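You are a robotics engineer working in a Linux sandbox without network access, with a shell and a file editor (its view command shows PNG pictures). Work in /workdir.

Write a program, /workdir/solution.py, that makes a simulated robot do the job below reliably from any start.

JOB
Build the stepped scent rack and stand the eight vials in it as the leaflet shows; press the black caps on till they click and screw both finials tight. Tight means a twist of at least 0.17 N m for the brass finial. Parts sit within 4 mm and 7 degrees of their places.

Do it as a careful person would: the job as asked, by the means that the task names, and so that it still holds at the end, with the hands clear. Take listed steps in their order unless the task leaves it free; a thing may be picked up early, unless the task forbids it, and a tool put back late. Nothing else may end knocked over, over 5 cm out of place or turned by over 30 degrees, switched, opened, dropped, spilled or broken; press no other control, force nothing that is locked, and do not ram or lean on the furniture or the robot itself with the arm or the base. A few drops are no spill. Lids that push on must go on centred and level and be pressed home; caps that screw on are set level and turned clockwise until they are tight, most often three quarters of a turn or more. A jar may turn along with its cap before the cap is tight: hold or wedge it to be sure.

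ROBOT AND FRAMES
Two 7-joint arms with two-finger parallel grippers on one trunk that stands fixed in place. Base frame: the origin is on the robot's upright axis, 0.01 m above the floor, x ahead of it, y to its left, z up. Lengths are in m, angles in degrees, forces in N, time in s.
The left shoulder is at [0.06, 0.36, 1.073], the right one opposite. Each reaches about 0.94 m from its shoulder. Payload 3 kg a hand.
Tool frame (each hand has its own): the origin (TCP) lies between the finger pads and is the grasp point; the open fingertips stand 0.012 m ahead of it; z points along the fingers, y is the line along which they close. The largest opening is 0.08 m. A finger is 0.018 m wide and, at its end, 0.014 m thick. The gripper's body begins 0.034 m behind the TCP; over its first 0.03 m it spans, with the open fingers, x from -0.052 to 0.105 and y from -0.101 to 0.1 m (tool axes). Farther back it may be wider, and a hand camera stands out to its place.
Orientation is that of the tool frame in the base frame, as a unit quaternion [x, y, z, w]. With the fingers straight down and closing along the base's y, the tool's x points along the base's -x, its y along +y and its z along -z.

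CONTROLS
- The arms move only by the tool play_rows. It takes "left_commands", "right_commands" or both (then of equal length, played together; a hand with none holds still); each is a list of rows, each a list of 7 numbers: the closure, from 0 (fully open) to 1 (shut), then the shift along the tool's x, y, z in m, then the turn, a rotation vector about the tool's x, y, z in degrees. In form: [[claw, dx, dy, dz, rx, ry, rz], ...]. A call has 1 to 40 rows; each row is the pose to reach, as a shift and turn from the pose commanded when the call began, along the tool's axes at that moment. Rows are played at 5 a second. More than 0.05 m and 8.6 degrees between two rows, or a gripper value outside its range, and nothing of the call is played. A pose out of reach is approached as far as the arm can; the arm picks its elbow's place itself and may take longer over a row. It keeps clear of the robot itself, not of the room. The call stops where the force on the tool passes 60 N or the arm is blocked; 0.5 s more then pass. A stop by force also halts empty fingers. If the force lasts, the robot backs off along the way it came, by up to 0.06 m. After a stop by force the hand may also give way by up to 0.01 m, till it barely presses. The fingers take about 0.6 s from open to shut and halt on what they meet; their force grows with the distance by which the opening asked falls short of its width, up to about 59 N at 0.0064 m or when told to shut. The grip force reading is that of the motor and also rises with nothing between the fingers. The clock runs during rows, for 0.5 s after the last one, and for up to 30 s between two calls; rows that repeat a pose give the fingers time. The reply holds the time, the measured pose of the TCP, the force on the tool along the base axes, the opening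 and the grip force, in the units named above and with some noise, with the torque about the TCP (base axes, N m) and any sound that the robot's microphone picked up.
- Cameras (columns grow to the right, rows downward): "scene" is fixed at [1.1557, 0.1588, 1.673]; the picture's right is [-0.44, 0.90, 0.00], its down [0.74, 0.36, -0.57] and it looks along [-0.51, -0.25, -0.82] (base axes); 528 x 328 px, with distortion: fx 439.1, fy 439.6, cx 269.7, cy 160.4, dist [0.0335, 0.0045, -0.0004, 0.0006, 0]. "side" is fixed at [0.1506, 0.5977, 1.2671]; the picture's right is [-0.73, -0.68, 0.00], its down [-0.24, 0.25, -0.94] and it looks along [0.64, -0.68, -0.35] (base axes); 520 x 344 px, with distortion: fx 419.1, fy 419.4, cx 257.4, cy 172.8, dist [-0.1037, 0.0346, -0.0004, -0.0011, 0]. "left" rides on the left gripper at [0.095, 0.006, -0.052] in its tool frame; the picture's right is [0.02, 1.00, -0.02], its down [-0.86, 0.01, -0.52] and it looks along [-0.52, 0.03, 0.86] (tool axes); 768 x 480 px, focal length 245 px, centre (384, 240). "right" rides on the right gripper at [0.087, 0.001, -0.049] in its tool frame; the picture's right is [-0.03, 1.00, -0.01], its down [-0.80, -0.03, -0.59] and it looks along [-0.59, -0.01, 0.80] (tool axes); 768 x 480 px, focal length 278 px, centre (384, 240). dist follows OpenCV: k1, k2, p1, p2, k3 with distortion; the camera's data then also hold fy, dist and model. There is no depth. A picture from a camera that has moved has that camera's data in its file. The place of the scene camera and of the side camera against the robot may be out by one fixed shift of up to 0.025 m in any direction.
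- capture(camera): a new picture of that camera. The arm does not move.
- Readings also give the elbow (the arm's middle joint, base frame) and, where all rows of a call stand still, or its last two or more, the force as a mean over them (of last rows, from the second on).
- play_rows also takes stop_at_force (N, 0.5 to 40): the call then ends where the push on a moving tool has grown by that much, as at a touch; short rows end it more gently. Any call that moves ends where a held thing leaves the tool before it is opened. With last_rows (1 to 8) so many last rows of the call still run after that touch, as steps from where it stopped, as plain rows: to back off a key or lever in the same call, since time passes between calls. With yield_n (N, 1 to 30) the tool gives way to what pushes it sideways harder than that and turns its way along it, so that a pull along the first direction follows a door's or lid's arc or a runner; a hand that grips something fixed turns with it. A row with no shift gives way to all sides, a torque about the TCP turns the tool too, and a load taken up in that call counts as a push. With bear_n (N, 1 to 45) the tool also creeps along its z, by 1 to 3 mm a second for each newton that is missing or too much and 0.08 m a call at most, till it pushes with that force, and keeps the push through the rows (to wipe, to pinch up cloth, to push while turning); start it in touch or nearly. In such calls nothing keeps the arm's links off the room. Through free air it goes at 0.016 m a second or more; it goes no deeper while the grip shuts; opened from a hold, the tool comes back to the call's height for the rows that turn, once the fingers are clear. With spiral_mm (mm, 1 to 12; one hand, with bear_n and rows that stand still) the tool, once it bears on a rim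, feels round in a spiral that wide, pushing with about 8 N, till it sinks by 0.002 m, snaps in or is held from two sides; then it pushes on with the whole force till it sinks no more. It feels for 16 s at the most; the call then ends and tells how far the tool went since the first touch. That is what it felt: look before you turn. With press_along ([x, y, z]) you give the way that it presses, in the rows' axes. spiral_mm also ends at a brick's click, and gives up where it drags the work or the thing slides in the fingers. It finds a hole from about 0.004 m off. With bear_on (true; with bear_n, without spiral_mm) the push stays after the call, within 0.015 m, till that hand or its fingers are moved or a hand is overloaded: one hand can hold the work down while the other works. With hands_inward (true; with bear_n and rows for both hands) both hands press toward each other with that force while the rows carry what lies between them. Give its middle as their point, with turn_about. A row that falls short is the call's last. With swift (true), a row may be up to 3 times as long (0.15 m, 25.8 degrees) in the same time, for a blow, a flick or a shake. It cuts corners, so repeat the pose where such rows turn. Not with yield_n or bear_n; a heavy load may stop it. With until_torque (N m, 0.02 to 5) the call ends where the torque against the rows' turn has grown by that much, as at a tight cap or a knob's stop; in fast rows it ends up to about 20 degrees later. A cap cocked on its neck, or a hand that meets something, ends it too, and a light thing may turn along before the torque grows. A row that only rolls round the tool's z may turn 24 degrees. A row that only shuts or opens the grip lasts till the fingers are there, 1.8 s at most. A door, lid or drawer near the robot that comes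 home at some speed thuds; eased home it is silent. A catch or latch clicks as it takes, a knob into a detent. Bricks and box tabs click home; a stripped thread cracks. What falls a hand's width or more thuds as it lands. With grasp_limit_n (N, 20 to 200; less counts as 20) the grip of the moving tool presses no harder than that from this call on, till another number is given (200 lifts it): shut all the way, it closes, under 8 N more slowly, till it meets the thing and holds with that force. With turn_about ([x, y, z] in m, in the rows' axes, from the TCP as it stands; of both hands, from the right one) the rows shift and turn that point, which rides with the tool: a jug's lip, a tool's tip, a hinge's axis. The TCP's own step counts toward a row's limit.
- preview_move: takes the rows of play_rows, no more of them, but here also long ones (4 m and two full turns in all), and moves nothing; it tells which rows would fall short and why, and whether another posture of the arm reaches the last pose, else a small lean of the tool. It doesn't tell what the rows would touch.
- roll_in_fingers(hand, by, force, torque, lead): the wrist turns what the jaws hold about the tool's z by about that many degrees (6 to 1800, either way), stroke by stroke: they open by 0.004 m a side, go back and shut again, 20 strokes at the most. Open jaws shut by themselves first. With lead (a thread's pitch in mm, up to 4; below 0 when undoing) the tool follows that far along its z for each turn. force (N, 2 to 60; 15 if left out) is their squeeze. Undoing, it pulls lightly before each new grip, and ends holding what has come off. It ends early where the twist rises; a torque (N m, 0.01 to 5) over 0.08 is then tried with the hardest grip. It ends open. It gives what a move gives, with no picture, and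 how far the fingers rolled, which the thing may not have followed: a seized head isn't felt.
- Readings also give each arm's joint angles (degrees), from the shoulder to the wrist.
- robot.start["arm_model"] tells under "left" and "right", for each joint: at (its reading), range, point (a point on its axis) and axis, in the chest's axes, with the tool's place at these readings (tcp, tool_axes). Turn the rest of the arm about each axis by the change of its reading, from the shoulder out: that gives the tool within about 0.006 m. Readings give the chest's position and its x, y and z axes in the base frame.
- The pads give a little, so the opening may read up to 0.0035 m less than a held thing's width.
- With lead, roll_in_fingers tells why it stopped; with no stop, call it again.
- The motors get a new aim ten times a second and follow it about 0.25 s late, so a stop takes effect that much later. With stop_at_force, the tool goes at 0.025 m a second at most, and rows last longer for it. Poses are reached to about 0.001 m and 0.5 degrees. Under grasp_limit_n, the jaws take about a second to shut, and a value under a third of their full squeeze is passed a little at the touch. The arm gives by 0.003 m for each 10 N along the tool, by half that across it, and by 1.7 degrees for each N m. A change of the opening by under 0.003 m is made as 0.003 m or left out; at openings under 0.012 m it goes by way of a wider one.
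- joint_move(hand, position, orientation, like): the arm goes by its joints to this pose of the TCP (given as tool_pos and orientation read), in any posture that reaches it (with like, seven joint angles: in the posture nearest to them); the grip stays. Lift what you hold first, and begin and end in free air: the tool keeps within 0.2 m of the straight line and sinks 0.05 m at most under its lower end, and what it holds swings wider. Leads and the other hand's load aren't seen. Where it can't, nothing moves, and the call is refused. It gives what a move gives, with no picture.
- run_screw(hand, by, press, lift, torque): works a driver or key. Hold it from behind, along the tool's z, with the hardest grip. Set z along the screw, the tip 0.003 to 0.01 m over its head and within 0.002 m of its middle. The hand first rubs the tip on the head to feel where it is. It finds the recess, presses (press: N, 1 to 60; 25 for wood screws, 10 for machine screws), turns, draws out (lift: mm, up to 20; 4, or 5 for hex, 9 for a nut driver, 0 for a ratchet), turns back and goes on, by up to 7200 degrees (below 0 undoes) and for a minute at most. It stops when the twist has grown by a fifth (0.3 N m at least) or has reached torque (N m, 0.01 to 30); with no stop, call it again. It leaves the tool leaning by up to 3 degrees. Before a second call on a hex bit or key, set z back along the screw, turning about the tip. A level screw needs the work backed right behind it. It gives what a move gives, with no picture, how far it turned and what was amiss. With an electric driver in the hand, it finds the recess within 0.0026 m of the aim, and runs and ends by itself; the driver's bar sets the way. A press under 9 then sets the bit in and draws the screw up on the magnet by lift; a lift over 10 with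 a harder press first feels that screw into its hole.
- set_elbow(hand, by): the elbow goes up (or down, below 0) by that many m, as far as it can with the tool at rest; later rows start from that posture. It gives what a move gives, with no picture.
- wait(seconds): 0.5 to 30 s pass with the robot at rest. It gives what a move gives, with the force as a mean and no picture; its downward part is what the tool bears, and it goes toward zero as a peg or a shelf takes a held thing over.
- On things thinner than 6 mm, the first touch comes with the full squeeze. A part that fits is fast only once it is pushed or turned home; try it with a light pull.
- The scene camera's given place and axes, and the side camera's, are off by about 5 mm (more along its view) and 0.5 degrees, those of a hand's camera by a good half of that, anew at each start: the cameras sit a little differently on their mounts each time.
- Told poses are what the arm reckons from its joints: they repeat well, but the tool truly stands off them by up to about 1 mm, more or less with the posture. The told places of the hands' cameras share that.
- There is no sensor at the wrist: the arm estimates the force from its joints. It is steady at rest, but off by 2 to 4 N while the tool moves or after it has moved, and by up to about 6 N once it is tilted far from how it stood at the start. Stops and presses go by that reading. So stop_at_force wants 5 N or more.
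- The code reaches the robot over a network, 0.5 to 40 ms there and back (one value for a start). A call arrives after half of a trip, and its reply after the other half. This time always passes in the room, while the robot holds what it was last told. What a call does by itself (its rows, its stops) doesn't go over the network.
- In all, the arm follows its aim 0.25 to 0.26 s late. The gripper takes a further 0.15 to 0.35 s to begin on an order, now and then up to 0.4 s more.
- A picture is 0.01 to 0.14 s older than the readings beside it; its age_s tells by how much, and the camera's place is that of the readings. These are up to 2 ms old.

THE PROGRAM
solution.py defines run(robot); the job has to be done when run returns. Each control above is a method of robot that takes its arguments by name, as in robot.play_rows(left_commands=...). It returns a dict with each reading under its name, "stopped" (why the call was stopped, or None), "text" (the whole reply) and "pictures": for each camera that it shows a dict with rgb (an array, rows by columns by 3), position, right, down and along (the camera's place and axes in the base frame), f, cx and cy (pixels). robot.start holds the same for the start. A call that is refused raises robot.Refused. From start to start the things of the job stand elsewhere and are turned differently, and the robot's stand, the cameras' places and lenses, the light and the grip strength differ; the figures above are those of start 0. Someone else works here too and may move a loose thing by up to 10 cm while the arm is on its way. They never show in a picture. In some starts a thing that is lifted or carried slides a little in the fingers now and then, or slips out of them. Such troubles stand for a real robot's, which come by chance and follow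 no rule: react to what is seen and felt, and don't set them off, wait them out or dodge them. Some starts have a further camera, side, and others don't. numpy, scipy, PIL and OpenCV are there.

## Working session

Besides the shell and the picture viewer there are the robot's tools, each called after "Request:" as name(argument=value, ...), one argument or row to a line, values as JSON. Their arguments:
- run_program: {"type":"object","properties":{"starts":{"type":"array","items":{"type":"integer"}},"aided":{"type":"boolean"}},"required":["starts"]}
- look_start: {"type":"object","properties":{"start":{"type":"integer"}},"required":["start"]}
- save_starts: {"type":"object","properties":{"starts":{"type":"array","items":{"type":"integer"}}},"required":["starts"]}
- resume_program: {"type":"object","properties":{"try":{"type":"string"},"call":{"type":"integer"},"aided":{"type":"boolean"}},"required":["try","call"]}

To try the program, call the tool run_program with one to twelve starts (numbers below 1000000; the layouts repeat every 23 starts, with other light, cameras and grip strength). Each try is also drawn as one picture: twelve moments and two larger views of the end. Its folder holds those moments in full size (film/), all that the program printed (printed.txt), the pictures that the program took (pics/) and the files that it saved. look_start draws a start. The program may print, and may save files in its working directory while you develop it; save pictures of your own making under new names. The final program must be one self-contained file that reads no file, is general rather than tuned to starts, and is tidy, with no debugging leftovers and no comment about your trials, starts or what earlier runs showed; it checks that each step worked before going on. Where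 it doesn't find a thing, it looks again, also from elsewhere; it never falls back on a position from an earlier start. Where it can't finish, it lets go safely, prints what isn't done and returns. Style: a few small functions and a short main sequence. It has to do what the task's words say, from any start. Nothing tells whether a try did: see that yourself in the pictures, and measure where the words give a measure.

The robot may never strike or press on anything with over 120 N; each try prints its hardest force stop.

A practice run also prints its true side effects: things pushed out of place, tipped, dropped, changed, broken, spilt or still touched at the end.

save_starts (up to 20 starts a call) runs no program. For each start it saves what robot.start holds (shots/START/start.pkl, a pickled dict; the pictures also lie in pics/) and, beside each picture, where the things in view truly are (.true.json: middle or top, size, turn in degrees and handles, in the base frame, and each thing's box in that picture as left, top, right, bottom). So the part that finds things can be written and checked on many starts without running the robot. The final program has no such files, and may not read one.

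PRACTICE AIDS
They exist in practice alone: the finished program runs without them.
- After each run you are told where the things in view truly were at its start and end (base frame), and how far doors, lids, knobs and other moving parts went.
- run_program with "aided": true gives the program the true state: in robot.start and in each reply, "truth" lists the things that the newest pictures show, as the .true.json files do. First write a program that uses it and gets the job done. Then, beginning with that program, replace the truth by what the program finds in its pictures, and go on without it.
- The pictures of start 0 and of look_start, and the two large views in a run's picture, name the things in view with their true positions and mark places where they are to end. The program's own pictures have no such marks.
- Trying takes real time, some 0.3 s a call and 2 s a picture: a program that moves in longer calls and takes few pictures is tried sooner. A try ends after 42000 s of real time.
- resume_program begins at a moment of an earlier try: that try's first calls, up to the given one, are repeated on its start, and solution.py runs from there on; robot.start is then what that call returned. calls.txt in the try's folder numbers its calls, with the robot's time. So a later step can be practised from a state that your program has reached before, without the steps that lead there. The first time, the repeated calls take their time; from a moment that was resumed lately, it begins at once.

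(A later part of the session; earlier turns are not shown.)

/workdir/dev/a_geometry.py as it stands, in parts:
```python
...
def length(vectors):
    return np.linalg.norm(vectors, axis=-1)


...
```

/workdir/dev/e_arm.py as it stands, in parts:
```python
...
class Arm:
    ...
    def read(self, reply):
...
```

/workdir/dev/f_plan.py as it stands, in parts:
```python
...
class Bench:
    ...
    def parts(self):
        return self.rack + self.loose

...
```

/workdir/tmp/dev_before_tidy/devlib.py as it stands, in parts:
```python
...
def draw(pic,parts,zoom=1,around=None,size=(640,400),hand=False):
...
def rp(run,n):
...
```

```bash
cd /workdir; cat dev/c_vision.py dev/d_search.py
```

```text
# ---------------------------------------------------------------- pictures

class Eye:
    """What is known of a hand's camera: its mount, the error of the mount, and how it shows the grey mat."""

    def __init__(self, mount):
        self.mount, self.error, self.grey = mount, np.eye(4), np.log([110.0, 103.0, 100.0])


def told_pose(shot):
    left, _, right = np.linalg.svd(np.stack([shot["right"], shot["down"], shot["along"]], 1))
    return rigid(left @ right, shot["position"])


class Picture:
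    def __init__(self, shot, eye, opening):
        self.rgb, self.eye, self.hand = np.asarray(shot["rgb"], np.uint8), eye, hand_shape(opening)
        self.smooth = cv2.GaussianBlur(self.rgb.astype(np.float32), (0, 0), 0.6)
        self.focal, self.centre = shot["f"], np.array([shot["cx"], shot["cy"]]) - 0.5
        self.told = told_pose(shot)
        self.tool, self.load = self.told @ inverse(eye.mount), None

    @property
    def pose(self):
        return self.told @ self.eye.error

    def project(self, points):
        seen = apply(inverse(self.pose), points)
        return self.centre + self.focal * seen[..., :2] / np.maximum(seen[..., 2:], 1e-4)

    def rays(self, pixels):
        return unit(np.insert((pixels - self.centre) / self.focal, 2, 1, -1)) @ self.pose[:3, :3].T

    def flow(self):
        """The edges' strength and doubled direction at each pixel."""
        u, v = (cv2.Sobel(self.smooth, -1, *order) / 4 for order in ((1, 0), (0, 1)))
        scale = (u * u + v * v).sum(2) + (0.08 * (length(self.smooth) + 50)) ** 2
        return cv2.GaussianBlur(np.dstack([(u * u - v * v).sum(2), (2 * u * v).sum(2)]) / scale[..., None], (0, 0), 1.3)

    def sample(self, pixels, image=None):
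        image, pixels = self.smooth if image is None else image, np.clip(pixels, -9, 9999).astype(np.float32)
        return cv2.remap(image, pixels, None, cv2.INTER_LINEAR, borderMode=cv2.BORDER_REPLICATE)

    def tint(self, points):
        """Brightness, red over green and green over blue, as logarithms against the mat."""
        light = np.log(self.sample(self.project(points)) + 12) - self.eye.grey
        return light @ np.array([[0.4, 1, 0], [0.4, -1, 1], [0.2, 0, -1]])

    def frames(self, points):
        return (abs(self.project(points) - self.centre) < self.centre - 3).all(-1)

    def shows(self, points, others=()):
        """Which points are in the frame and hidden neither by the hand nor by the other parts."""
        clear, eye = self.frames(points), self.pose[:3, 3]
        solids = [(part.shape, part.pose) for part in (*others, self.load) if part]
        for shape, pose in [(self.hand, self.tool), *solids]:
            back = inverse(pose)
            local, local_eye = apply(back, points), apply(back, eye)
            low, high = shape.bounds
            aside = length(np.cross(unit(local - local_eye), (low + high) / 2 - local_eye))
            close = clear & (aside < length(high - low) / 2 + MM)
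            clear[close] = ~shape.hides(local[close], local_eye, 0.7 * MM)
        return clear

    def edges(self, pixels, normals, span):
        """Offsets and strengths (0 to 1) of the strongest edges within span pixels along each normal."""
        steps = np.arange(-span - 1, span + 1.1, 0.5)
        line = pixels[:, None] + steps[:, None] * normals[:, None]
        colour = sum(self.sample(line + k * normals[:, None, ::-1] * (1, -1)) for k in (-1.2, 0, 1.2)) / 3
        slope = length(colour[:, 2:] - colour[:, :-2])
        before, here, after = slope[:, :-2], slope[:, 1:-1], slope[:, 2:]
        contrast = here / (length(colour[:, 2:-2]) + 50) * ((here >= before) & (here > after))
        offsets = steps[2:-2] + np.clip(0.25 * (after - before) / (2 * here - before - after + 1e-6), -0.5, 0.5)
        best = np.argsort(-contrast, 1)[:, :5]
        contrast = np.take_along_axis(contrast, best, 1)
        return np.take_along_axis(offsets, best, 1), contrast ** 2 / (contrast ** 2 + 0.045 ** 2)


def edge_evidence(picture, points, tangents, pivot, play, widest):
    """The edges near an outline, and how far its points move in the picture for each unit of play."""
    pixels = picture.project(points)
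    normals = unit(picture.project(points + 1e-4 * tangents) - pixels)[:, ::-1] * (1, -1)
    lever, axes = points - pivot[:3, 3], pivot[:3, :3].T
    moves = [*axes, *(np.cross(axis, lever) for axis in axes), lever]
    rates = np.stack([((picture.project(points + 1e-5 * m) - pixels) * normals).sum(1) / 1e-5 for m in moves], 1) * play
    span = round(min(widest, 3 + 2.2 * np.percentile(length(rates), 80)))
    return (rates, *picture.edges(pixels, normals, span))


def best_step(evidence, starts):
    """The step, in units of play, that lays the outline on the edges, and the share of it that finds an edge."""
    rates, offsets, strengths = (np.concatenate(column).astype(np.float32) for column in zip(*evidence))
    steps = np.random.default_rng(0).normal(size=(starts, 7)).astype(np.float32) * (np.arange(starts) > 0)[:, None]
    coarsest = max(1.5, 0.35 * np.median(length(rates))) if starts > 1 else 1.3
    for blur in np.geomspace(coarsest, 0.8, 9).tolist():
        miss = offsets - (steps @ rates.T)[..., None]
        match = strengths * np.exp(-0.5 * (miss / blur) ** 2)
        share = match / (match.sum(2, keepdims=True) + 0.25) * min(1.0, 150 / len(rates)) / blur ** 2
        stiffness = (rates.T * share.sum(2)[:, None]) @ rates + np.eye(7, dtype=np.float32)
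        steps = steps + np.linalg.solve(stiffness, ((share * miss).sum(2) @ rates - steps)[..., None])[..., 0]
    support = match.max(2).mean(1)
    best = np.argmax(support - 0.004 * (steps ** 2).sum(1))
    return steps[best].astype(float), float(support[best])


def play_of(shift, turn=0.0, growth=0.0):
    """How far a fit may shift (mm), turn (degrees) and grow a part."""
    return np.r_[np.ones(3) * shift * MM, np.ones(3) * np.radians(turn), growth]


def fit(parts, pictures, play, others=(), around=None, radius=1.0):
    """Moves the parts as one till their outline lies on the pictures' edges; returns the share of it that does."""
    for starts, widest in ((40, 40), (1, 4)):
        pivot, evidence = pose_at(parts[0].middle if around is None else around, yaw_of(parts[0].pose)), []
        for picture in pictures:
            points, tangents = np.concatenate([part.outline(picture, others) for part in parts], 1)
            used = np.flatnonzero(length(points - pivot[:3, 3]) < radius)
            used = used[::1 + (starts > 1) * (len(used) * len(pictures) // 600)]
            if len(used) > 11:
                evidence.append(edge_evidence(picture, points[used], tangents[used], pivot, play, widest))
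        if not evidence:
            return 0.0
        step, support = best_step(evidence, starts)
        for part in parts:
            part.pose = pivot @ twist(step * play) @ inverse(pivot) @ part.pose
            if play[6]:
                part.shape = shape_of(part.kind, part.shape.scale * (1 + step[6] * play[6]))
    return support


def shared_features(pictures):
    """For pairs of pictures, the pixels at which both show the same spots."""
    sift, pairs = cv2.SIFT_create(1200), []
    found = [(p, *sift.detectAndCompute(cv2.cvtColor(p.rgb, cv2.COLOR_RGB2GRAY), None)) for p in pictures]
    for (first, spots, looks), (second, other_spots, other_looks) in itertools.combinations(found, 2):
        matches = [a for a, b in cv2.BFMatcher().knnMatch(looks, other_looks, k=2) if a.distance < 0.75 * b.distance]
        here = np.reshape([spots[m.queryIdx].pt for m in matches], (-1, 2)) - 0.25
        there = np.reshape([other_spots[m.trainIdx].pt for m in matches], (-1, 2)) - 0.25
        sound = (abs(ray_miss(first, here, second, there)) < 8) & (length(here - there) > 4)
        pairs.append((first, here[sound], second, there[sound]))
    return pairs


def ray_miss(first, here, second, there):
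    """By how many pixels the rays through matching pixels fail to meet."""
    baseline, a, b = second.pose[:3, 3] - first.pose[:3, 3], first.rays(here), second.rays(there)
    across = np.cross(baseline, a)
    return first.focal * (across * b).sum(1) / (np.hypot(length(across), length(np.cross(baseline, b))) + 1e-9)


def calibrate(eye, pictures):
    """Finds the camera's true mount: its place from the fingers it sees, its aim from the room."""
    pairs, play, results = shared_features(pictures), play_of(4.0), []
    for depth in (0, -6 * MM, 6 * MM):
        eye.error = pose_at(depth * Z)
        for starts in (80, 80, 1, 1):
            evidence = [edge_evidence(p, apply(p.tool, p.hand.creases[:, 0]), p.hand.creases[:, 1] @ p.tool[:3, :3].T,
                                      p.tool, play, max(4, starts // 2)) for p in pictures]
            step, support = best_step(evidence, starts)
            placed = inverse(twist(step * play)) @ eye.mount @ eye.error

            def misses(turn):
                eye.error = inverse(eye.mount) @ twist(np.r_[0, 0, 0, turn]) @ placed
                return np.concatenate([turn * 100, *(ray_miss(*pair) for pair in pairs)])
            left = misses(least_squares(misses, np.zeros(3), loss="cauchy", f_scale=0.6, x_scale=0.005).x)
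        results.append((support - 0.3 * np.median(abs(left)), eye.error))
    eye.error = max(results, key=first_of)[1]
    note("calibrated", *(round(r[0], 2) for r in results))


class Part:
    def __init__(self, kind, colour, pose, scale):
        self.kind, self.colour, self.pose, self.shape = kind, colour, pose, shape_of(kind, scale)

    @property
    def name(self):
        return f"{self.colour} {self.kind}"

    @property
    def middle(self):
        return apply(self.pose, self.shape.bounds.mean(0))

    def at(self, x=0.0, y=0.0, z=0.0):
        """The pose of a spot of the part, given in the mm of its shape."""
        return self.pose @ pose_at(np.array([x, y, z]) * self.shape.size)

    def moved(self, pose):
        other = copy.copy(self)
        other.pose = pose
        return other

    def outline(self, picture, others):
        """Points and tangents of the edges that a picture shows of the part."""
        points, tangents = self.shape.outline(apply(inverse(self.pose), picture.pose[:3, 3]))
        points = apply(self.pose, points)
        seen = picture.shows(points, [other for other in others if other is not self])
        return points[seen], tangents[seen] @ self.pose[:3, :3].T

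    def gaps(self, points, most=0.03):
        """Signed distance from the part to each point, as far as it matters."""
        local, (low, high) = apply(inverse(self.pose), points), self.shape.bounds
        close = ((local > low - most) & (local < high + most)).all(-1)
        gaps = np.full(close.shape, most)
        gaps[close] = self.shape.distances(local[close]).min(1, initial=most)
        return gaps

    def gap(self, columns, box, most):
        """The least distance from the part to points that lie in a box, as far as it matters."""
        reach, middle = abs(self.pose[:3, :3]) @ (self.shape.bounds[1] - self.shape.bounds[0]) / 2, self.middle
        if (middle + reach < box[0]).any() or (middle - reach > box[1]).any():
            return most
        local = self.pose[:3, :3].T @ (columns - self.pose[:3, 3:])
        lows, highs = self.shape.boxes.transpose(1, 0, 2)[..., None]
        close = ((local > lows - most) & (local < highs + most)).all(1).any(0)
        return min(most, self.shape.distances(local.T[close]).min()) if close.any() else most


# ---------------------------------------------------------------- finding things

VIAL_TINTS = {"red": (-0.48, 1.24, 0.08), "orange": (-0.16, 0.7, 0.83), "yellow": (0.17, 0.14, 1.36),
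              "green": (-0.37, -0.7, 0.85), "teal": (-0.23, -0.96, 0.1), "blue": (-0.45, -0.24, -0.83),
              "purple": (-0.43, 0.62, -0.75), "pink": (0.29, 0.46, -0.15)}
TINTS = {**VIAL_TINTS, "walnut": (-0.2, 0.39, 0.32), "oak": (-0.4, 0.28, 0.53), "maple": (0.5, 0.08, 0.41),
         "black": (-0.8, 0.03, 0.09), "brass": (0, 0.28, 0.95), "grey": (0, 0, 0), "table": (0.43, 0.22, 0.35)}
ROUND = ("cap", "finial", "vial")
SURE = 0.62  # share of an outline that lies on edges when a part is well seen


def resemblance(tints, colour):
    wanted = np.array(TINTS[colour])
    spread = np.r_[0.2 + 0.25 * abs(wanted[0]), 0.04, 0.07] + 0.15 * length(wanted[1:])
    return (1 + (tints - wanted) ** 2 @ (2 * spread) ** -2) ** -3


def colour_at(part, pose):
    """The colour that a part shows at a pose: a side that lies flat catches the light, and then looks like a rail."""
    return "maple" if part.kind == "side" and tilt_of(pose) > 45 else part.colour


def likeness(pictures, points, colour):
    """How much a grid of points looks like this colour and no other, from all sides (0 to 1)."""
    seen, tints = (np.array([ask(picture, points) for picture in pictures]) for ask in (Picture.frames, Picture.tint))
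    like, tints = np.zeros(seen.shape), tints[seen]
    like[seen] = resemblance(tints, colour) / (0.1 + sum(resemblance(tints, each) for each in TINTS))
    return like.sum(0) / (seen.sum(0) + 0.5)


def line_votes(pictures, points, tangents):
    """For each row of points, a rough measure of how well the pictures' edges run along it."""
    votes, count = 0, 1
    for picture in pictures:
        pixels, seen = picture.project(points), picture.frames(points)
        u, v = unit(picture.project(points + 1e-4 * tangents) - pixels).transpose(2, 0, 1)
        flow = picture.sample(pixels, picture.flow)
        votes += (seen * (flow[..., 0] * (v * v - u * u) - flow[..., 1] * 2 * u * v)).mean(1)
        count += seen.mean(1)
    return votes / count


def edge_votes(pictures, shape, poses):
    """The votes for a shape's outline at many poses that have the same face up."""
    points, tangents = shape.outline(inverse(poses[0])[:3, 2] * 0.3)
    few = slice(None, None, 1 + len(points) // 50)
    points, tangents = (each[few] @ poses[:, :3, :3].transpose(0, 2, 1) for each in (points, tangents))
    return line_votes(pictures, points + poses[:, None, :3, 3], tangents)


def rest_poses(part):
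    """For each face that the part may rest on, its poses at all headings."""
    faces = {"cap": [(0, 0), (90, 0)], "finial": [(0, 0), (90, 0), (128, 0)], "vial": [(0, 0), (90, 0)],
             "side": [(0, 0), (0, 90), (0, -90)]}
    for pitch, roll in faces.get(part.kind, [(0, 0)]):
        resting = pose_at(pitch=pitch, roll=roll) @ pose_at(-part.shape.bounds.mean(0))
        resting = shifted(resting, -Z * apply(resting, np.r_[part.shape.skin, [0 * Z]])[:, 2].min())
        if part.kind in ROUND:
            yield [pose_at(yaw=yaw) @ resting for yaw in range(0, 360, 20 if pitch % 180 else 360)]
        else:
            yield [pose_at(yaw=yaw) @ resting for yaw in range(-90, 270 if part.kind == "side" else 90, 6)]


def candidates(part, pictures, ground, others):
    """Poses on a grid of ground points at which the part's colour fills its shape and edges bound it."""
    cell, size = length(ground[1, 0, :2] - ground[0, 0, :2]), length(np.ptp(part.shape.bounds, axis=0))
    across = np.arange(-round(size / 2 / cell) - 3, round(size / 2 / cell) + 4) * cell
    layer, section = ground + 8.5 * MM * Z, plane(across, across, 8.5 * MM)
    free = np.all([other.gaps(layer) >= cell for other in others], 0)
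    colours = {colour_at(part, poses[0]) for poses in rest_poses(part)}
    likes = {colour: free * likeness(pictures, layer, colour) for colour in colours}
    for poses in rest_poses(part):
        like = likes[colour_at(part, poses[0])]
        zones = [(gap < 0, abs(gap / cell - 2) < 1) for gap in (part.moved(pose).gaps(section) for pose in poses)]
        scores = np.array([cv2.filter2D(like, -1, core / core.sum() - 0.9 * rim / rim.sum()) for core, rim in zones])
        k, i, j = np.unravel_index(np.argsort(-scores, None)[:1500 + scores.size // 300], scores.shape)
        poses, places = np.array(poses)[k], ground[i, j]
        poses[:, :3, 3] += places
        merits = np.sqrt(np.maximum(scores[k, i, j], 0) * np.maximum(edge_votes(pictures, part.shape, poses), 0))
        for _ in range(25):
            best = merits.argmax()
            yield merits[best], poses[best]
            merits[(length(places - places[best]) < 3.5 * cell) & (poses[:, :3, 1] @ poses[best, :3, 1] > 0.5)] = 0


def settle(part, pictures, others):
    """Fits a loose part, which is free to turn only in the ways that its resting face allows."""
    turn = {"base": (0, 0, 3), "side": (1.5, 1, 3)}.get(part.kind, (2, 10, 3))
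    turn = 12 if part.kind in ROUND or tilt_of(part.pose) > 45 else turn
    for _ in range(2):
        support = fit([part], pictures, play_of(4.0, turn, 0.03 * (part.kind == "base")), others)
    if part.kind in ROUND and tilt_of(part.pose) < 20:
        upright = part.moved(pose_at(part.middle - part.shape.bounds.mean(0), yaw_of(part.pose)))
        if fit([upright], pictures, play_of(1.0), [other for other in others if other is not part]) > support - 0.04:
            part.pose = upright.pose
    return support


def confirm(part, pictures, others):
    """Fits a part where it is thought to be; returns how well its outline and colour are seen there (0 to 1)."""
    support = settle(part, pictures, others)
    for other in others:
        if other is not part and min(length(other.middle - part.middle), other.gaps(part.middle) + 13 * MM) < 8 * MM:
            return 0
    like = likeness(pictures, apply(part.pose, part.shape.skin)[None], colour_at(part, part.pose))
    return support * (like.mean() > 0.07)


def search(part, pictures, grounds, others=()):
    """Moves the part to where the pictures show it best; returns how well they do (0 to 1)."""
    others = [other for other in others if other is not part]
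    found = sorted((each for ground in grounds for each in candidates(part, pictures, ground, others)), key=first_of)
    fits = []
    for merit, pose in reversed(found[-50:]):
        if (len(fits) >= 10 or merit < 0.6 * found[-1][0]) and max(map(first_of, fits)) >= SURE:
            break
        trial = part.moved(pose)
        fits.append((confirm(trial, pictures, others) * (merit > 0.07), merit, trial))
    note("fits", fits)
    support, _, best = max(fits, key=lambda each: each[0] + each[1])
    if 0 < support < SURE and part.kind != "base":  # it may lean on something
        for step in np.random.default_rng(0).normal(size=(50, 7)) * play_of(4.0, 30 if part.kind in ROUND else 10):
            trial = best.moved(pose_at(best.middle) @ twist(step) @ shifted(best.pose, -best.middle))
            support, best = max((support, best), (confirm(trial, pictures, others), trial), key=first_of)
    part.pose, part.shape = best.pose, best.shape
    return support


def stray_edges(pictures, others):
    """The ends of straight edges in space, from lines in pairs of pictures that no known part accounts for."""
    views, edges = [], []
    for picture in pictures:
        lines = cv2.createLineSegmentDetector().detect(picture.rgb[..., 1].copy())[0].reshape(-1, 2, 2)
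        lines = lines[length(lines[:, 1] - lines[:, 0]) > 35]
        known = picture.project(np.concatenate([other.outline(picture, ())[0] for other in others]))
        misses = length(np.linspace(lines[:, :1], lines[:, 1:], 7) - known).min(2, initial=9)
        views.append((picture.pose[:3, 3], picture.rays(lines[np.median(misses, 0) > 4])))
    for (eye, rays), (other_eye, other_rays) in itertools.permutations(views, 2):
        normals = np.cross(other_rays[:, 0], other_rays[:, 1])
        depths = (normals @ (other_eye - eye))[:, None, None] / (np.tensordot(normals, rays, (1, 2)) + 1e-12)
        ends = eye + depths[..., None] * rays
        between = (other_rays[:, None] - unit(ends.mean(2, keepdims=True) - other_eye)).prod(2).sum(2) < 0
        edges.append(ends[between])
    return np.concatenate(edges)


def strongest_edges(ends, pictures, others):
    """Of edges in space, those that lie clear of the known things and that all pictures bear out best."""
    points, along = np.linspace(ends[:, 0], ends[:, 1], 12, axis=1), unit(ends[:, 1] - ends[:, 0])
    clear = np.all([other.gaps(points) > 3 * MM for other in others], 0)
    votes = line_votes(pictures, points, along[:, None]) * clear.mean(1)
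    for _ in range(20):
        best = votes.argmax()
        yield ends[best]
        votes[length(np.cross(ends - ends[best, 0], along[best])).max(1) < 5 * MM] = 0


def lay_along(rail, start, end, pictures):
    """The rail at its likeliest pose that puts one of its long edges on a line."""
    y, (low, high) = unit(end - start), rail.shape.bounds
    x, slack = unit(np.cross(y, Z)), high[1] - length(end - start) / 2
    edge = rigid(np.stack([x, y, np.cross(x, y)], 1), (start + end) / 2)
    spots = grid((low[0], high[0]), np.linspace(-slack, slack, 13), (low[2], high[2])).reshape(-1, 3)
    rows = [edge @ pose_at(pitch=pitch) @ [pose_at(-spot) for spot in spots] for pitch in range(90, 270, 10)]
    return rail.moved(np.concatenate(rows)[np.argmax([edge_votes(pictures, rail.shape, row) for row in rows])])


def face_wells(rail, pictures):
    """The rail, turned over if its wells, which look dark, are rather on its other face."""
    def darkness(turned):
        rows = apply(turned.pose, plane((-15.5, 0, 15.5), range(-60, 61, 4), RAIL_TOP + 1) * turned.shape.size)
        light = np.hstack([picture.tint(rows)[:, picture.shows(rows[1], [turned]), 0] for picture in pictures])
        note("dark", ((light[1] < light.mean(0) - 0.3).sum() + 3) / (len(light[1]) + 20), len(light[1]))
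        return ((light[1] < light.mean(0) - 0.3).sum() + 3) / (len(light[1]) + 20)
    return max(rail, rail.moved(rail.at(z=RAIL_TOP) @ pose_at(pitch=180)), key=darkness)


def find_tumbled(rail, pictures, parts, mat, leaflet):
    """Looks for a fallen rail at any height and slant over the mat, and either way up."""
    known = [mat, leaflet, *(part for part in parts if part is not rail)]
    ends, fits = stray_edges(pictures, known), [(confirm(rail, pictures, parts), rail.pose)]
    inside = (abs(apply(inverse(mat.pose), ends) - (-0.04, 0, 0.07)) < (0.17, 0.47, 0.07)).all((1, 2))
    ends = ends[inside & (abs(length(ends[:, 1] - ends[:, 0]) - 0.13) < 0.09)][:30000]
    for start, end in strongest_edges(ends, pictures, known) if len(ends) else ():
        trial = lay_along(rail, start, end, pictures)
        settle(trial, pictures, known[2:])
        trial = face_wells(trial, pictures)
        fits.append((confirm(trial, pictures, known[2:]), trial.pose))
    rail.pose = max(fits, key=first_of)[1]
    note("tumbled", rail, max(fits, key=first_of)[0])


def name_colours(tints, names):
    """Shares out colour names among as many tints; returns them in the tints' order, and the worst misfit."""
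    seen, known = (each - each.mean(0) for each in (np.array(tints), np.array([TINTS[name] for name in names])))
    misfit = length((seen[:, None] * known.std() / seen.std() - known) * (0.8, 1, 1))
    order = linear_sum_assignment(misfit ** 2)
    return [names[index] for index in order[1]], misfit[order].max()


def sort_colours(vials, pictures, parts):
    """Tells the vials apart by how their colours compare with each other."""
    tints = []
    for vial in vials:
        body = np.array([vial.at(z=z)[:3, 3] for z in range(6, 28, 3)])
        others = [part for part in parts if part is not vial]
        seen = np.concatenate([picture.tint(body[None])[0, picture.shows(body, others)] for picture in pictures])
        tints.append(np.median(seen, 0) if len(seen) else TINTS[vial.colour])
    colours, misfit = name_colours(tints, [vial.colour for vial in vials])
    if misfit > 0.5 or colours != [vial.colour for vial in vials]: note("COLOURS", misfit, colours)
    poses = {colour: vial.pose for vial, colour in zip(vials, colours)}
    for vial in vials:
        vial.pose = poses[vial.colour]


def sort_rails(rails, pictures):
    """Gives the last rail, which has two wells, the place where two wells fit best against three."""
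    def odds(place):
        three, two = (fit([rail.moved(place.pose)], pictures, play_of(1.0, 0.5)) for rail in (rails[0], rails[-1]))
        return two - three
    best = max(rails, key=odds)
    best.pose, rails[-1].pose = rails[-1].pose, best.pose


def read_leaflet(leaflet, picture):
    """The colour of the vial in each well, front row first and from right to left."""
    if fit([leaflet], [picture], play_of(4.0, 1.0)) < 0.45:
        raise Trouble("the leaflet's view from above is not seen")
    circle = Shape(1 / MM).ring((0, 0, 0), 9.0).creases[:, 0]
    rings = np.array([circle + (x, y, 0) for (x, _), kind in zip(STEPS, RAILS) for y in WELLS[kind]])
    printed = np.median(picture.tint(apply(leaflet.pose, rings * leaflet.shape.size)), 1)
    colours, misfit = name_colours(printed, list(VIAL_TINTS))
    note("leaflet", round(misfit, 2))
    if misfit > 1.0:
        raise Trouble("the leaflet's colours are not clear")
    return colours
```

```bash
cd /workdir; cat dev/e_arm.py; cat dev/drop2.py dev/mkdrop.sh dev/dlib.py; sed -n '/^227\/60 == black cap/,/^392/p' runs/042_start4/printed.txt | cut -c1-200 | head -70
```

```text
# ---------------------------------------------------------------- arms

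OPEN = 0.08
TOUCH = 6.0  # N


class Arm:
    def __init__(self, robot, name):
        self.robot, self.name, self.sign = robot, name, 1 if name == "left" else -1
        self.shoulder = np.add(robot.start["chest position"], (0.06, 0.36 * self.sign, 0))
        self.home = tool_at(self.shoulder + (0.39, 0.12 * self.sign, 0.07))
        self.read(robot.start)
        self.aim, self.width, self.load, self.clicked = self.pose, min(self.opening, OPEN), None, False
        self.easy_joints, self.eye = list(self.joints), Eye(inverse(self.pose) @ told_pose(self.shot()))

    def read(self, reply):
        keys = "tool_pos", "orientation", "opening", "wrist_force", "moment", "joint angles"
        place, turn, self.opening, force, moment, self.joints = (reply[f"{self.name}_{key}"] for key in keys)
        self.pose = rigid(Rotation.from_quat(turn).as_matrix(), place)
        self.force, self.twist = np.array(force), moment[2]
        for sound in re.findall("snap|click|pop", str(reply.get("heard"))):
            self.clicked = sound != "pop"
        if re.search("heard: (?!snap)", reply["text"]): note("HEARD", reply)
        return reply

    def shot(self):
        return self.robot.capture(camera=self.name)["pictures"][self.name]

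    def picture(self):
        return Picture(self.shot(), self.eye, round(self.opening, 4))

    def posture(self, pose):
        """At a tool pose: the reach left, the last joint's angle from the middle of its range, and the wrist's bend."""
        x, y, z = apply(inverse(pose), self.shoulder) + 0.207 * Z
        aside = math.hypot(x, y) - 0.088
        span = math.hypot(z, aside)
        bend = math.degrees(math.atan2(aside, -z) - math.acos(min(1, (span + 0.0475 / span) / 0.786))) - 12
        return 0.713 - span, wrapped(math.degrees(math.atan2(y, x)) + 45 * self.sign), bend

    def within_reach(self, pose):
        while self.posture(pose)[0] < 0:
            pose = shifted(pose, 2 * MM * unit((self.shoulder - pose[:3, 3]) * (1, 1, 0)))
        return pose

    def above(self, height):
        return self.within_reach(shifted(self.aim, height * Z))

    def way(self, stations, step=0.04):
        """Tool poses along straight lines through the stations, rolling the way round that the wrist allows."""
        for start, end in zip(stations, stations[1:]):
            roll = self.posture(start)[1] - self.posture(end)[1]
            *_, z, w = Rotation.from_matrix((inverse(start) @ end)[:3, :3]).as_quat()
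            roll += wrapped(2 * math.degrees(math.atan2(z, w)) - roll)
            rest = inverse(start) @ end @ pose_at(yaw=-roll)
            count = 1 + int(max(length(rest[:3, 3]) / step, length(turn_of(rest) + roll * Z) / 8))
            for share in np.arange(1, count + 1) / count:
                yield start @ twist(share * np.r_[rest[:3, 3], np.radians(turn_of(rest))]) @ pose_at(yaw=share * roll)

    def play(self, poses, **how):
        """Plays tool poses as rows, and checks that the load is still held."""
        steps = [inverse(self.aim) @ pose for pose in poses]
        rows = [np.r_[1 - self.width / OPEN, step[:3, 3], turn_of(step)].tolist() for step in steps]
        try:
            reply = self.read(self.robot.play_rows(**{f"{self.name}_commands": rows}, **how))
        except self.robot.Refused as refusal:
            raise Trouble(str(refusal)) from None
        self.track_aim(poses[-1], reply, plain=not how)
        if self.load and (self.opening < 3 * MM or "left the tool" in reply["text"]):
            self.load = None
            note("LOST", self.opening, (self.pose - poses[0])[:3, 3] / MM, reply)
            raise Trouble("it slipped out of the fingers")
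        return reply

    def track_aim(self, goal, reply, plain):
        """Keeps track of the pose that the arm is told to hold after rows toward a goal."""
        self.aim, along = goal, unit(goal[:3, 3] - self.aim[:3, 3])
        if reply["stopped"]:
            self.aim = shifted(self.aim, along * (along @ (self.pose - self.aim)[:3, 3]))
        error, trust = inverse(self.aim) @ self.pose, 0.0
        if "now the measured" in reply["text"]:
            trust = 1.0
        elif plain and "out of reach" not in reply["text"]:
            trust = 0.2 if near(self.aim, self.pose, 3 * MM, 2) else 0.8
        if not near(self.aim, self.pose, 3 * MM, 2) and plain: note("OFF", error[:3, 3] / MM, turn_of(error), reply)
        self.aim = self.aim @ twist(trust * np.r_[error[:3, 3], np.radians(turn_of(error))])

    def move(self, *stations):
        poses = [*self.way([self.aim, *stations]), stations[-1], stations[-1]]
        for first in range(0, len(poses), 21):
            stopped = self.play([*self.way([self.aim, poses[first]], 0.048), *poses[first + 1:first + 21]])["stopped"]
            if not stopped and not near(self.pose, self.aim, 8 * MM, 4):
                note("JOINTS", self.joints)
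                stopped = self.play([*self.way([self.aim, self.pose]), self.pose])["stopped"] or "the arm falls short"
            if stopped:
                raise Trouble(stopped)

    def feel(self, pose, step=2 * MM):
        """Goes slowly toward the pose, till the tool touches something."""
        step = max(step, length((pose - self.aim)[:3, 3]) / 39)
        return self.play([*self.way([self.aim, pose], step)], stop_at_force=TOUCH)

    def grip(self, width, force=200):
        self.width = width
        self.play([self.aim], grasp_limit_n=force)

    def is_wound(self):
        """Whether the shoulder or the forearm has wound itself toward the end of its range."""
        return max(abs(self.joints[0]), abs(self.joints[2]), abs(self.joints[4]) - 20) > 110

    def unwind(self):
        """Brings the parked arm into the posture that it had at first."""
        place, turn = self.home[:3, 3].tolist(), Rotation.from_matrix(self.home[:3, :3]).as_quat().tolist()
        with contextlib.suppress(self.robot.Refused):
            self.read(self.robot.joint_move(hand=self.name, position=place, orientation=turn, like=self.easy_joints))
            self.aim = self.pose



# ======== practice: let go of parts on purpose, somewhere on their way
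KINDS=@KINDS@; SKIP=@SKIP@; LAST=@LAST@
_hover=hover; _mount=mount; _S['rng']=None; _S['gone']=set()
def hover(bench,arm,place,depth=0.0):
    part=arm.load
    if _S['rng'] is None: _S['rng']=np.random.default_rng(int(abs(arm.robot.start['left_tool_pos'][0])*1e4))
    if depth and part.kind in KINDS and id(part) not in _S['gone']:
        _S['gone'].add(id(part))
        def move(*stations):
            del arm.move
            poses=[*arm.way([arm.aim,*stations]),stations[-1],stations[-1]][:40]
            k=int(_S['rng'].integers(0,max(1,len(poses)-3))); poses=(poses+[poses[-1]]*3)[:k+3]
            steps=[inverse(arm.aim)@p for p in poses]
            rows=[np.r_[1-(0 if i<k else arm.opening+.004)/OPEN,s[:3,3],turn_of(s)].tolist() for i,s in enumerate(steps)]
            arm.read(arm.robot.play_rows(**{arm.name+'_commands':rows})); arm.aim=poses[-1]; arm.load=None
            arm.play([arm.aim]*3); note('DROPPED',k); raise Trouble('it slipped')
        arm.move=move
    return _hover(bench,arm,place,depth)
def tighten(*a): pass
def mount(bench,kind,seat,*a):
    if kind in SKIP: return
    r=_mount(bench,kind,seat,*a)
    if not any(p.kind==LAST for p in bench.loose): note('DONE'); raise Done
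    return r
cd /workdir; cat dev/[a-z]_*.py dev/dbg.py > solution.py; sed "s/@KINDS@/$1/; s/@SKIP@/$2/; s/@LAST@/$3/" dev/drop2.py >> solution.py; python -c "import ast;ast.parse(open('/workdir/solution.py').read())"
"cases of dropped parts: overviews after a drop"
exec(open('/workdir/dev/blib.py').read())
CASES={'041_start2':([53,63,73,83],(732,-271,877)),'041_start3':([70,82,94,106],(760,-152,918)),'041_start4':([56,66,76,86],(791,-170,900)),
 '041_start6':([36,48,60,72],(668,-335,840)),'041_start7':([53,63,73,83],(815,-300,873)),'041_start12':([65,75,85,95],(715,-177,884))}
def case(run,n,kind='rail'):
    P=[rp(run,k) for k in range(n-9,n+1)]; p=P[-1]; mat=p.d['mat']
    f=f'/workdir/tmp/bench/eye_{run}_{n}.pkl'
    if not os.path.exists(f): tune(P,mat); pickle.dump([(q.eye.error,q.eye.grey) for q in P],open(f,'wb'))
    for q,e in zip(P,pickle.load(open(f,'rb'))): q.eye.error,q.eye.grey=e
    rb=Rb(1); B=Bench([Arm(rb,'right'),Arm(rb,'left')],p.parts[0].moved(mat),p.parts[p.d['rack']:]); B.base=p.parts[0]; B.rack=p.rack
    part=[q for q in B.loose if q.held is not None][0]; part.pose=NOWHERE
    return P,B,part
def case122(j):
    A=raw_pics('037_start122'); k=[i for i,p in enumerate(A) if p.d['call']==(163,202,240,268)[j]][0]; P=A[k:k+10]
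    P0,B,part=case('041_start7',53); tune(P,B.mat.pose); fit(B.rack,P,play_of(3,1),B.parts)
    return P,B,part
def all_cases():
    for run,(ns,t) in CASES.items():
        for n in ns: yield (f'{run[9:]}/{n}',*case(run,n),np.array(t)*MM)
    for j in range(4): yield (f'122/{j}',*case122(j),np.array((765,-252,873))*MM)
227/60 == black cap
227/60 plan right 1[w15/25 15/0>21/0]
231/62 settled black cap 0.93 d[ 0.2 -0.3  0.5] r[0. 0. 0.]
236/62 lower 0 [-0.1  0.2 -0.6] 
237/62 grip 14.1 15.2
240/62 DROPPED 3
240/62 TROUBLE black cap: it slipped
black cap: it slipped
255/67 calibrated 0.7 0.7 0.7
268/72 calibrated 0.66 0.66 0.66
268/72 rack walnut base 0.65 [ 791.2 -171.1  842.9] yaw 6.1 tilt 0
268/72 plan right 2[w15/25 0/6>6/6]
275/74 settled black cap 0.87 d[-0.3 -0.2  0.6] r[ 0.  0. -0.]
280/74 lower 0 [ 0.1 -0.1 -0.1] 
281/74 grip 13.4 15.2
284/75 held black cap 0.96 d[-0.  -0.  -0.2] r[ 0. -0. -0.]
284/75 rack walnut base 0.67 [ 791.6 -171.3  843.2] yaw 6.2 tilt 0
284/75 mouth oak side 0.80 d[-0.5 -0.2 -0. ] r[0. 0. 0.]
286/75 lower 0 [ 0.1 -0.2 15. ] touch
288/75 lower 1 [ 1.4 -0.3 15.2] touch
290/75 lower 2 [-1.1 -0.4 15.1] touch
292/75 lower 3 [-0.1  1.2 15. ] touch
294/75 lower 4 [ 0.3 -1.  15.1] touch
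296/75 lower 5 [ 1.   0.8 15.1] touch
298/75 lower 6 [-1.2 -2.  15.2] touch
300/75 lower 7 [-1.1  1.  15.4] touch
302/75 lower 8 [ 0.9 -1.8 15.2] touch
304/75 lower 9 [ 2.3 -0.2 15. ] touch
306/75 lower 10 [-2.2 -0.1 14.9] touch
309/76 held black cap 0.96 d[-0.  0. -0.] r[ 0. -0.  0.]
309/76 rack walnut base 0.66 [ 792.  -171.4  843.2] yaw 6.3 tilt 0
309/76 mouth oak side 0.74 d[-0.6 -0.1  0. ] r[0. 0. 0.]
311/76 lower 0 [ 0.5 -0.  15.2] touch
313/76 lower 1 [ 1.5 -0.3 15. ] touch
315/76 lower 2 [-0.1  0.3 15.1] touch
317/76 lower 3 [ 0.4  1.1 15. ] touch
319/76 lower 4 [ 1.  -1.1 15. ] touch
321/76 lower 5 [ 1.9  1.2 15. ] touch
323/76 lower 6 [-1.3 -1.1 15.1] touch
325/76 lower 7 [-1.   1.1 15.2] touch
327/76 lower 8 [ 1.  -1.3 15.1] touch
329/76 lower 9 [ 2.3  0.4 14.8] touch
331/76 lower 10 [-2.6 -0.1 15.1] touch
334/77 held black cap 0.97 d[-0. -0.  0.] r[-0. -0. -0.]
334/77 rack walnut base 0.65 [ 792.1 -171.4  843.2] yaw 6.4 tilt 0
334/77 mouth oak side 0.80 d[-0.5 -0.1 -0. ] r[ 0.  0. -0.]
336/77 lower 0 [ 0.2  0.1 15.2] touch
338/77 lower 1 [ 1.7  0.1 15.3] touch
340/77 lower 2 [-0.5 -0.  15.1] touch
342/77 lower 3 [ 0.2  1.1 14.9] touch
344/77 lower 4 [ 0.4 -1.3 15. ] touch
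346/77 lower 5 [ 1.6  1.7 15.1] touch
348/77 lower 6 [-0.7 -1.1 15.1] touch
350/77 lower 7 [-0.8  1.3 15.2] touch
352/77 lower 8 [ 1.2 -1.6 15.2] touch
354/77 lower 9 [ 3.1  0.2 14.9] touch
356/77 lower 10 [-2.3  0.1 15.2] touch
357/77 TROUBLE black cap: it does not go into its place
black cap: it does not go into its place
360/78 held black cap 0.72 d[ 0.  -0.1  0.1] r[-0.  0. -0.]
362/78 lower 0 [ 0.  -0.3  3. ] touch
379/83 calibrated 0.7 0.7 0.7
392/88 calibrated 0.68 0.68 0.68
```

```bash
cd /workdir; ls runs/042_start4/pics | sed -n '140,175p'; cat dev/devlib.py; cat dev/blib.py; cat dev/dbg.py
```

```text
283_right.png
285_right.json
285_right.png
287_right.json
287_right.png
289_right.json
289_right.png
295_left.json
295_left.png
297_left.json
297_left.png
299_left.json
299_left.png
301_left.json
301_left.png
303_left.json
303_left.png
309_right.json
309_right.png
311_right.json
311_right.png
320_right.json
320_right.png
346_right.json
346_right.png
372_right.json
372_right.png
399_right.json
399_right.png
411_right.json
411_right.png
413_right.json
413_right.png
415_right.json
415_right.png
417_right.json
import glob,pickle,sys,json,os,time
sys.path.insert(0,'/workdir/tmp')
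from mont import mont
for f in sorted(glob.glob('/workdir/dev/[a-z]_*.py')): exec(compile(open(f).read(),f,'exec'))
np.set_printoptions(precision=4,suppress=True,linewidth=170)
STARTS=[1,3,4,5,7,8,9,11,14,16,19,21]
def eye_for(s,h):
    st=pickle.load(open(f'/workdir/shots/{s}/start.pkl','rb'))
    T=rigid(Rotation.from_quat(st[h+'_orientation']).as_matrix(),st[h+'_tool_pos'])
    return Eye(inverse(T)@told_pose(st['pictures'][h]))
def pics(d,names,eye):
    out=[]
    for n in names:
        p=pickle.load(open(f'/workdir/runs/{d}/{n}.pkl','rb')); out.append(Picture(p,eye,p['open']))
    return out
def survey_set(s,redo=False):
    R=pics(f'006_start{s}','o0 o1 o2 s0 s1 s2 s3 s4'.split(),eye_for(s,'right')); L=pics(f'006_start{s}','s5 s6 s7'.split(),eye_for(s,'left'))
    f=f'/workdir/tmp/err{s}.pkl'
    if redo or not os.path.exists(f):
        calibrate(R[0].eye,R); calibrate(L[0].eye,L); pickle.dump((R[0].eye.error,L[0].eye.error),open(f,'wb'))
    R[0].eye.error,L[0].eye.error=pickle.load(open(f,'rb'))
    return R,L,pickle.load(open(f'/workdir/runs/006_start{s}/truth.pkl','rb'))
def draw(pic,parts,zoom=1,around=None,size=(640,400),hand=False):
    c=pic.centre if around is None else pic.project(np.array(around))
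    A=np.array([[-zoom,0,size[0]/2+zoom*c[0]],[0,-zoom,size[1]/2+zoom*c[1]]],float)
    im=cv2.warpAffine(pic.rgb[...,::-1].copy(),A,size,flags=cv2.INTER_CUBIC)
    P=[apply(pic.tool,pic.hand.creases[:,0])] if hand else []
    for part in parts:
        p=apply(part.pose,part.shape.outline(apply(inverse(part.pose),pic.pose[:3,3]))[0]); P.append(p[pic.shows(p,[o for o in parts if o is not part])])
    for p in P:
        for u in pic.project(p)@A[:,:2].T+A[:,2]:
            if abs(u).max()<5000: cv2.circle(im,tuple(int(round(k*8)) for k in u),6 if zoom>1.5 else 3,(0,255,0),-1,cv2.LINE_AA,3)
    return im
def white(P):
    P[0].eye.grey=np.log(np.percentile([p.rgb[::8,::8] for p in P[:3]],97,axis=(0,1,2))+12)-(0.78,0.83,0.84)
def truth_parts(T,sc):
    out=[]
    for k in T:
        n=k['name']; kind='side' if 'side' in n else 'vial' if 'vial' in n else 'cap' if 'cap' in n else n
        col={'side':'oak','cap':'black','vial':n.split()[0]}.get(kind,'maple')
        p=Part(kind,col,pose_at(yaw=k['yaw']+90),sc); p.pose=shifted(p.pose,k['centre']-p.middle); p.tilt=k['tilt']; out.append(p)
    return out
def load_parts(s): return [Part(*a) for a in pickle.load(open(f'/workdir/tmp/parts{s}.pkl','rb'))]
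def setup(s):
    R,L,T=survey_set(s); P=R[3:]+L
    base=Part('base','walnut',*pickle.load(open(f'/workdir/tmp/base{s}.pkl','rb'))); sc=base.shape.scale
    pts=apply(base.pose,grid(np.linspace(-140,-80,8),np.linspace(-170,340,40),[0])[:,:,0]*sc*MM)
    for Q in (R,L):
        Q[0].eye.grey=np.log(12+np.median(np.concatenate([p.sample(p.project(pts))[p.frames(pts)] for p in Q]),0))
    mat=Part('mat','grey',base.at(-38.5),sc)
    g=apply(mat.pose,grid(np.arange(-.19,.17,.003),np.arange(-.44,.44,.003),[0])[:,:,0])
    g[...,2]-=0.008*(mat.gaps(g)>0.007)
    return R,L,T,P,base,sc,mat,g
def rp(run,n):
    d=pickle.load(open(glob.glob(f'/workdir/runs/{run}*/p{n:03d}.pkl')[0] if '_' not in str(run) else f'/workdir/runs/{run}/p{n:03d}.pkl','rb'))
    e=Eye(d['eye'][0]); e.error,e.grey=d['eye'][1:]; T=d['told']
    p=Picture(dict(rgb=cv2.imdecode(d['png'],1),f=d['f'],cx=d['centre'][0]+.5,cy=d['centre'][1]+.5,right=T[:3,0],down=T[:3,1],along=T[:3,2],position=T[:3,3]),e,round(d['open'],4))
    p.d=d
    if 'parts' in d:
        p.parts=[Part(*a) for a in d['parts']]; p.rack=p.parts[:d['rack']]
        for q,h in zip(p.parts,d['held']): q.held=h
    return p
def held_cases(run,kind=None):
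    "pairs of in-hand pictures with the part (nominal held pose)"
    out=[]
    for l in open(f'/workdir/runs/{run}/printed.txt'):
        w=l.split()
        if len(w)>2 and w[1]=='held' and w[2]!='again' and (kind is None or kind in l):
            n=int(w[0].split('/')[1]); P=[rp(run,n-1),rp(run,n)]
            q=[q for q in P[0].parts[P[0].d['rack']:] if q.held is not None][0]
            for v in P: v.told,v.tool=v.eye.mount,np.eye(4)
            out.append((P,q.moved(q.held)))
    return out
def look_cases(run,kind):
    out=[]; L=[l.split() for l in open(f'/workdir/runs/{run}/printed.txt')]
    for i,w in enumerate(L):
        if len(w)>2 and w[1]=='settled' and kind in w:
            n=int(w[0].split('/')[1]); P=[rp(run,n-1),rp(run,n)]
            try: after=rp(run,n+1)
            except Exception: continue
            q=[q for q,o in zip(after.parts,P[1].parts) if abs(q.pose-o.pose).max()>0][0]
            out.append((P,q,[o for o in after.parts if o is not q]))
    return out
NOTES={}
def note(tag,*a): NOTES[tag]=a
"cached first overviews of recorded runs"
exec(open('/workdir/dev/t17.py').read().split('for s in map')[0])
def note(*a): pass
def raw_pics(run):
    s=int(run.split('start')[1]); st=pickle.load(open(f'/workdir/shots/{s}/start.pkl','rb')); out=[]; eyes={}
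    for f in sorted(glob.glob(f'/workdir/runs/{run}/pics/*.png'),key=lambda f:int(f.split('/')[-1].split('_')[0])):
        n,h=f.split('/')[-1][:-4].split('_')
        if int(n)==0: continue
        d=json.load(open(f[:-3]+'json'))
        if int(n)<3: eyes[h]=Eye(inverse(rigid(Rotation.from_quat(st[h+'_orientation']).as_matrix(),st[h+'_tool_pos']))@told_pose(d)); continue
        d['rgb']=cv2.imread(f)[...,::-1]; p=Picture(d,eyes[h],0.08); p.d=dict(arm=h,call=int(n)); out.append(p)
    return out
def tune(P,mat):
    felt=apply(mat,plane(np.linspace(-0.13,-0.08,8),np.linspace(-0.16,0.32,40)))
    for own in (P[:5],P[5:]):
        for p in own: p.eye=own[0].eye
        calibrate(own[0].eye,own); own[0].eye.grey=np.log(12+np.median(np.concatenate([p.sample(p.project(felt))[p.frames(felt)] for p in own]),0))
def make(run):
    if os.path.exists(f'/workdir/runs/{run}/p001.pkl'): A=[rp(run,n) for n in range(1,18)]
    else: A=raw_pics(run)[:17]
    k=3 if A[3].d['arm']=='right' else 6; P=A[k:k+10]
    if hasattr(P[0],'parts'): base=P[0].parts[0]
    else:
        base=Part('base','walnut',np.eye(4),.96)
        for j in range(0,k,3): A[j].eye.grey=np.log(12+np.percentile([p.rgb[::8,::8] for p in A[j:j+3]],97,(0,1,2)))-0.82
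        print(run,k,search(base,A[:k],[plane(np.arange(0.4,1.1,0.008),np.arange(-0.7,0.7,0.008),z) for z in np.arange(0.75,0.92,0.02)]))
    tune(P,base.pose); settle(base,P,())
    pickle.dump(dict(run=run,k=k,base=(base.pose,base.shape.scale),P=[(p.rgb,p.focal,p.centre,p.told,p.eye.mount,p.eye.error,p.eye.grey) for p in P]),open('/workdir/tmp/bench/%s.pkl'%run.split('start')[1],'wb'))
def load(s):
    d=pickle.load(open(f'/workdir/tmp/bench/{s}.pkl','rb')); P=[]
    for rgb,f,c,T,m,err,g in d['P']:
        e=Eye(m); e.error,e.grey=err,g; P.append(Picture(dict(rgb=rgb,f=f,cx=c[0]+.5,cy=c[1]+.5,right=T[:3,0],down=T[:3,1],along=T[:3,2],position=T[:3,3]),e,0.08))
    base=Part('base','walnut',*d['base']); rb=Rb(1)
    return P,Bench([Arm(rb,'right'),Arm(rb,'left')],base,[Part(k,c,NOWHERE,base.shape.scale) for k,c in KIT])
def cached(): return sorted(int(f.split('/')[-1][:-4]) for f in glob.glob('/workdir/tmp/bench/[0-9]*.pkl'))


# ======== development hooks
import pickle, time
np.set_printoptions(precision=1,suppress=True,linewidth=170)
_S={'n':0,'calls':0}
def watch(b): _S['bench']=b
def extra(rep):
    known=('time:','left_','right_','chest','left j','right j')
    t=' | '.join(l for l in rep['text'].split('\n') if not l.startswith(known))
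    import re
    return re.sub(r'stopped in row (\d+) \(\w+ hand\): the force on the tool changed by as much as was asked.*?got','touch',t)[:300]
def note(tag,*a):
    if tag=='fits': return
    if a and isinstance(a[0],Part):
        p=a[0]; s='%s %.2f'%(p.name,a[1])
        if len(a)>2: s+=' d%s r%s'%((p.middle-a[2].middle)/MM,turn_of(inverse(a[2].pose)@p.pose))
        else: s+=' %s yaw %.1f tilt %.0f'%(p.middle/MM,yaw_of(p.pose),tilt_of(p.pose))
    elif a and isinstance(a[0],Plan):
        pl,part=a; u=part.pose@pl.pick@pl.grasp.pose; v=pl.place@pl.grasp.pose
        s='%s%s %.0f[w%.0f/%.0f %.0f/%.0f>%.0f/%.0f]'%(pl.arm.name,' RELAY' if pl.relay else '',pl.cost,pl.grasp.width*1000,pl.grasp.opening*1000,yaw_of(u),180-tilt_of(u),yaw_of(v),180-tilt_of(v))
    else: s=' '.join(extra(x) if isinstance(x,dict) else str(x) for x in a)
    print('%d/%d'%(_S['calls'],_S['n']),tag,s,flush=True)
_picture=Arm.picture
def _pic(self):
    p=_picture(self); _S['n']+=1; b=_S.get('bench')
    d=dict(png=cv2.imencode('.png',p.rgb)[1],f=p.focal,centre=p.centre,told=p.told,open=self.opening,arm=self.name,eye=(self.eye.mount,self.eye.error,self.eye.grey),call=_S['calls'])
    if b: d.update(parts=[(q.kind,q.colour,q.pose,q.shape.scale) for q in b.parts],rack=len(b.rack),held=[getattr(q,'held',None) for q in b.parts],mat=b.mat.pose)
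    pickle.dump(d,open('p%03d.pkl'%_S['n'],'wb'))
    return p
Arm.picture=_pic
class Done(Exception): pass
def stop_here(arm,part,grasp,tool):
    b=_S['bench']
    pickle.dump(dict(aim=arm.aim,held=part.held,grasp=tuple(grasp),tool=tool,parts=[(q.kind,q.colour,q.pose,q.shape.scale) for q in b.parts]),open('stop.pkl','wb')); raise Done
class Count:
    def __init__(s,r): s.r=r; s.start=r.start; s.Refused=r.Refused
    def __getattr__(s,n):
        def f(**k):
            _S['calls']+=1
            return getattr(s.r,n)(**k)
        return f
_run=run
def run(robot):
    try: _run(Count(robot))
    except Done: pass
    except Exception:
        import traceback; print(traceback.format_exc()[-900:])
    print(' '*3000+'end')
```

```bash
cd /workdir; cat tmp/mont.py; cat > dev/t50.py <<'E'
exec(open('/workdir/dev/devlib.py').read())
ims=[]
for run,ns in (('042_start4',(61,62,73,74,75)),('042_start2',(110,111,112)),('042_start19',(147,148,149))):
    for n in ns:
        p=rp(run,n); caps=[q for q in p.parts[p.d['rack']:] if q.kind=='cap']
        q=min(caps,key=lambda q:length((q.middle-p.tool[:3,3])[:2]))
        c=q.middle if p.d['open']>0.02 else p.tool[:3,3]
        ims.append(draw(p,[],5,c,(400,300)))
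ims.append(ims[-1]*0)
cv2.imwrite('tmp/a.png',np.vstack([np.hstack(ims[i:i+4]) for i in range(0,12,4)]))
E
python dev/t50.py
```

```text
import cv2, numpy as np, sys
def mont(ims, cols, out, size=None):
    if size: ims=[cv2.resize(i,size,interpolation=cv2.INTER_CUBIC) for i in ims]
    h=max(i.shape[0] for i in ims); w=max(i.shape[1] for i in ims)
    rows=(len(ims)+cols-1)//cols
    M=np.zeros((rows*h,cols*w,3),np.uint8)
    for k,i in enumerate(ims):
        M[k//cols*h:k//cols*h+i.shape[0],k%cols*w:k%cols*w+i.shape[1]]=i
    cv2.imwrite(out,M)
```

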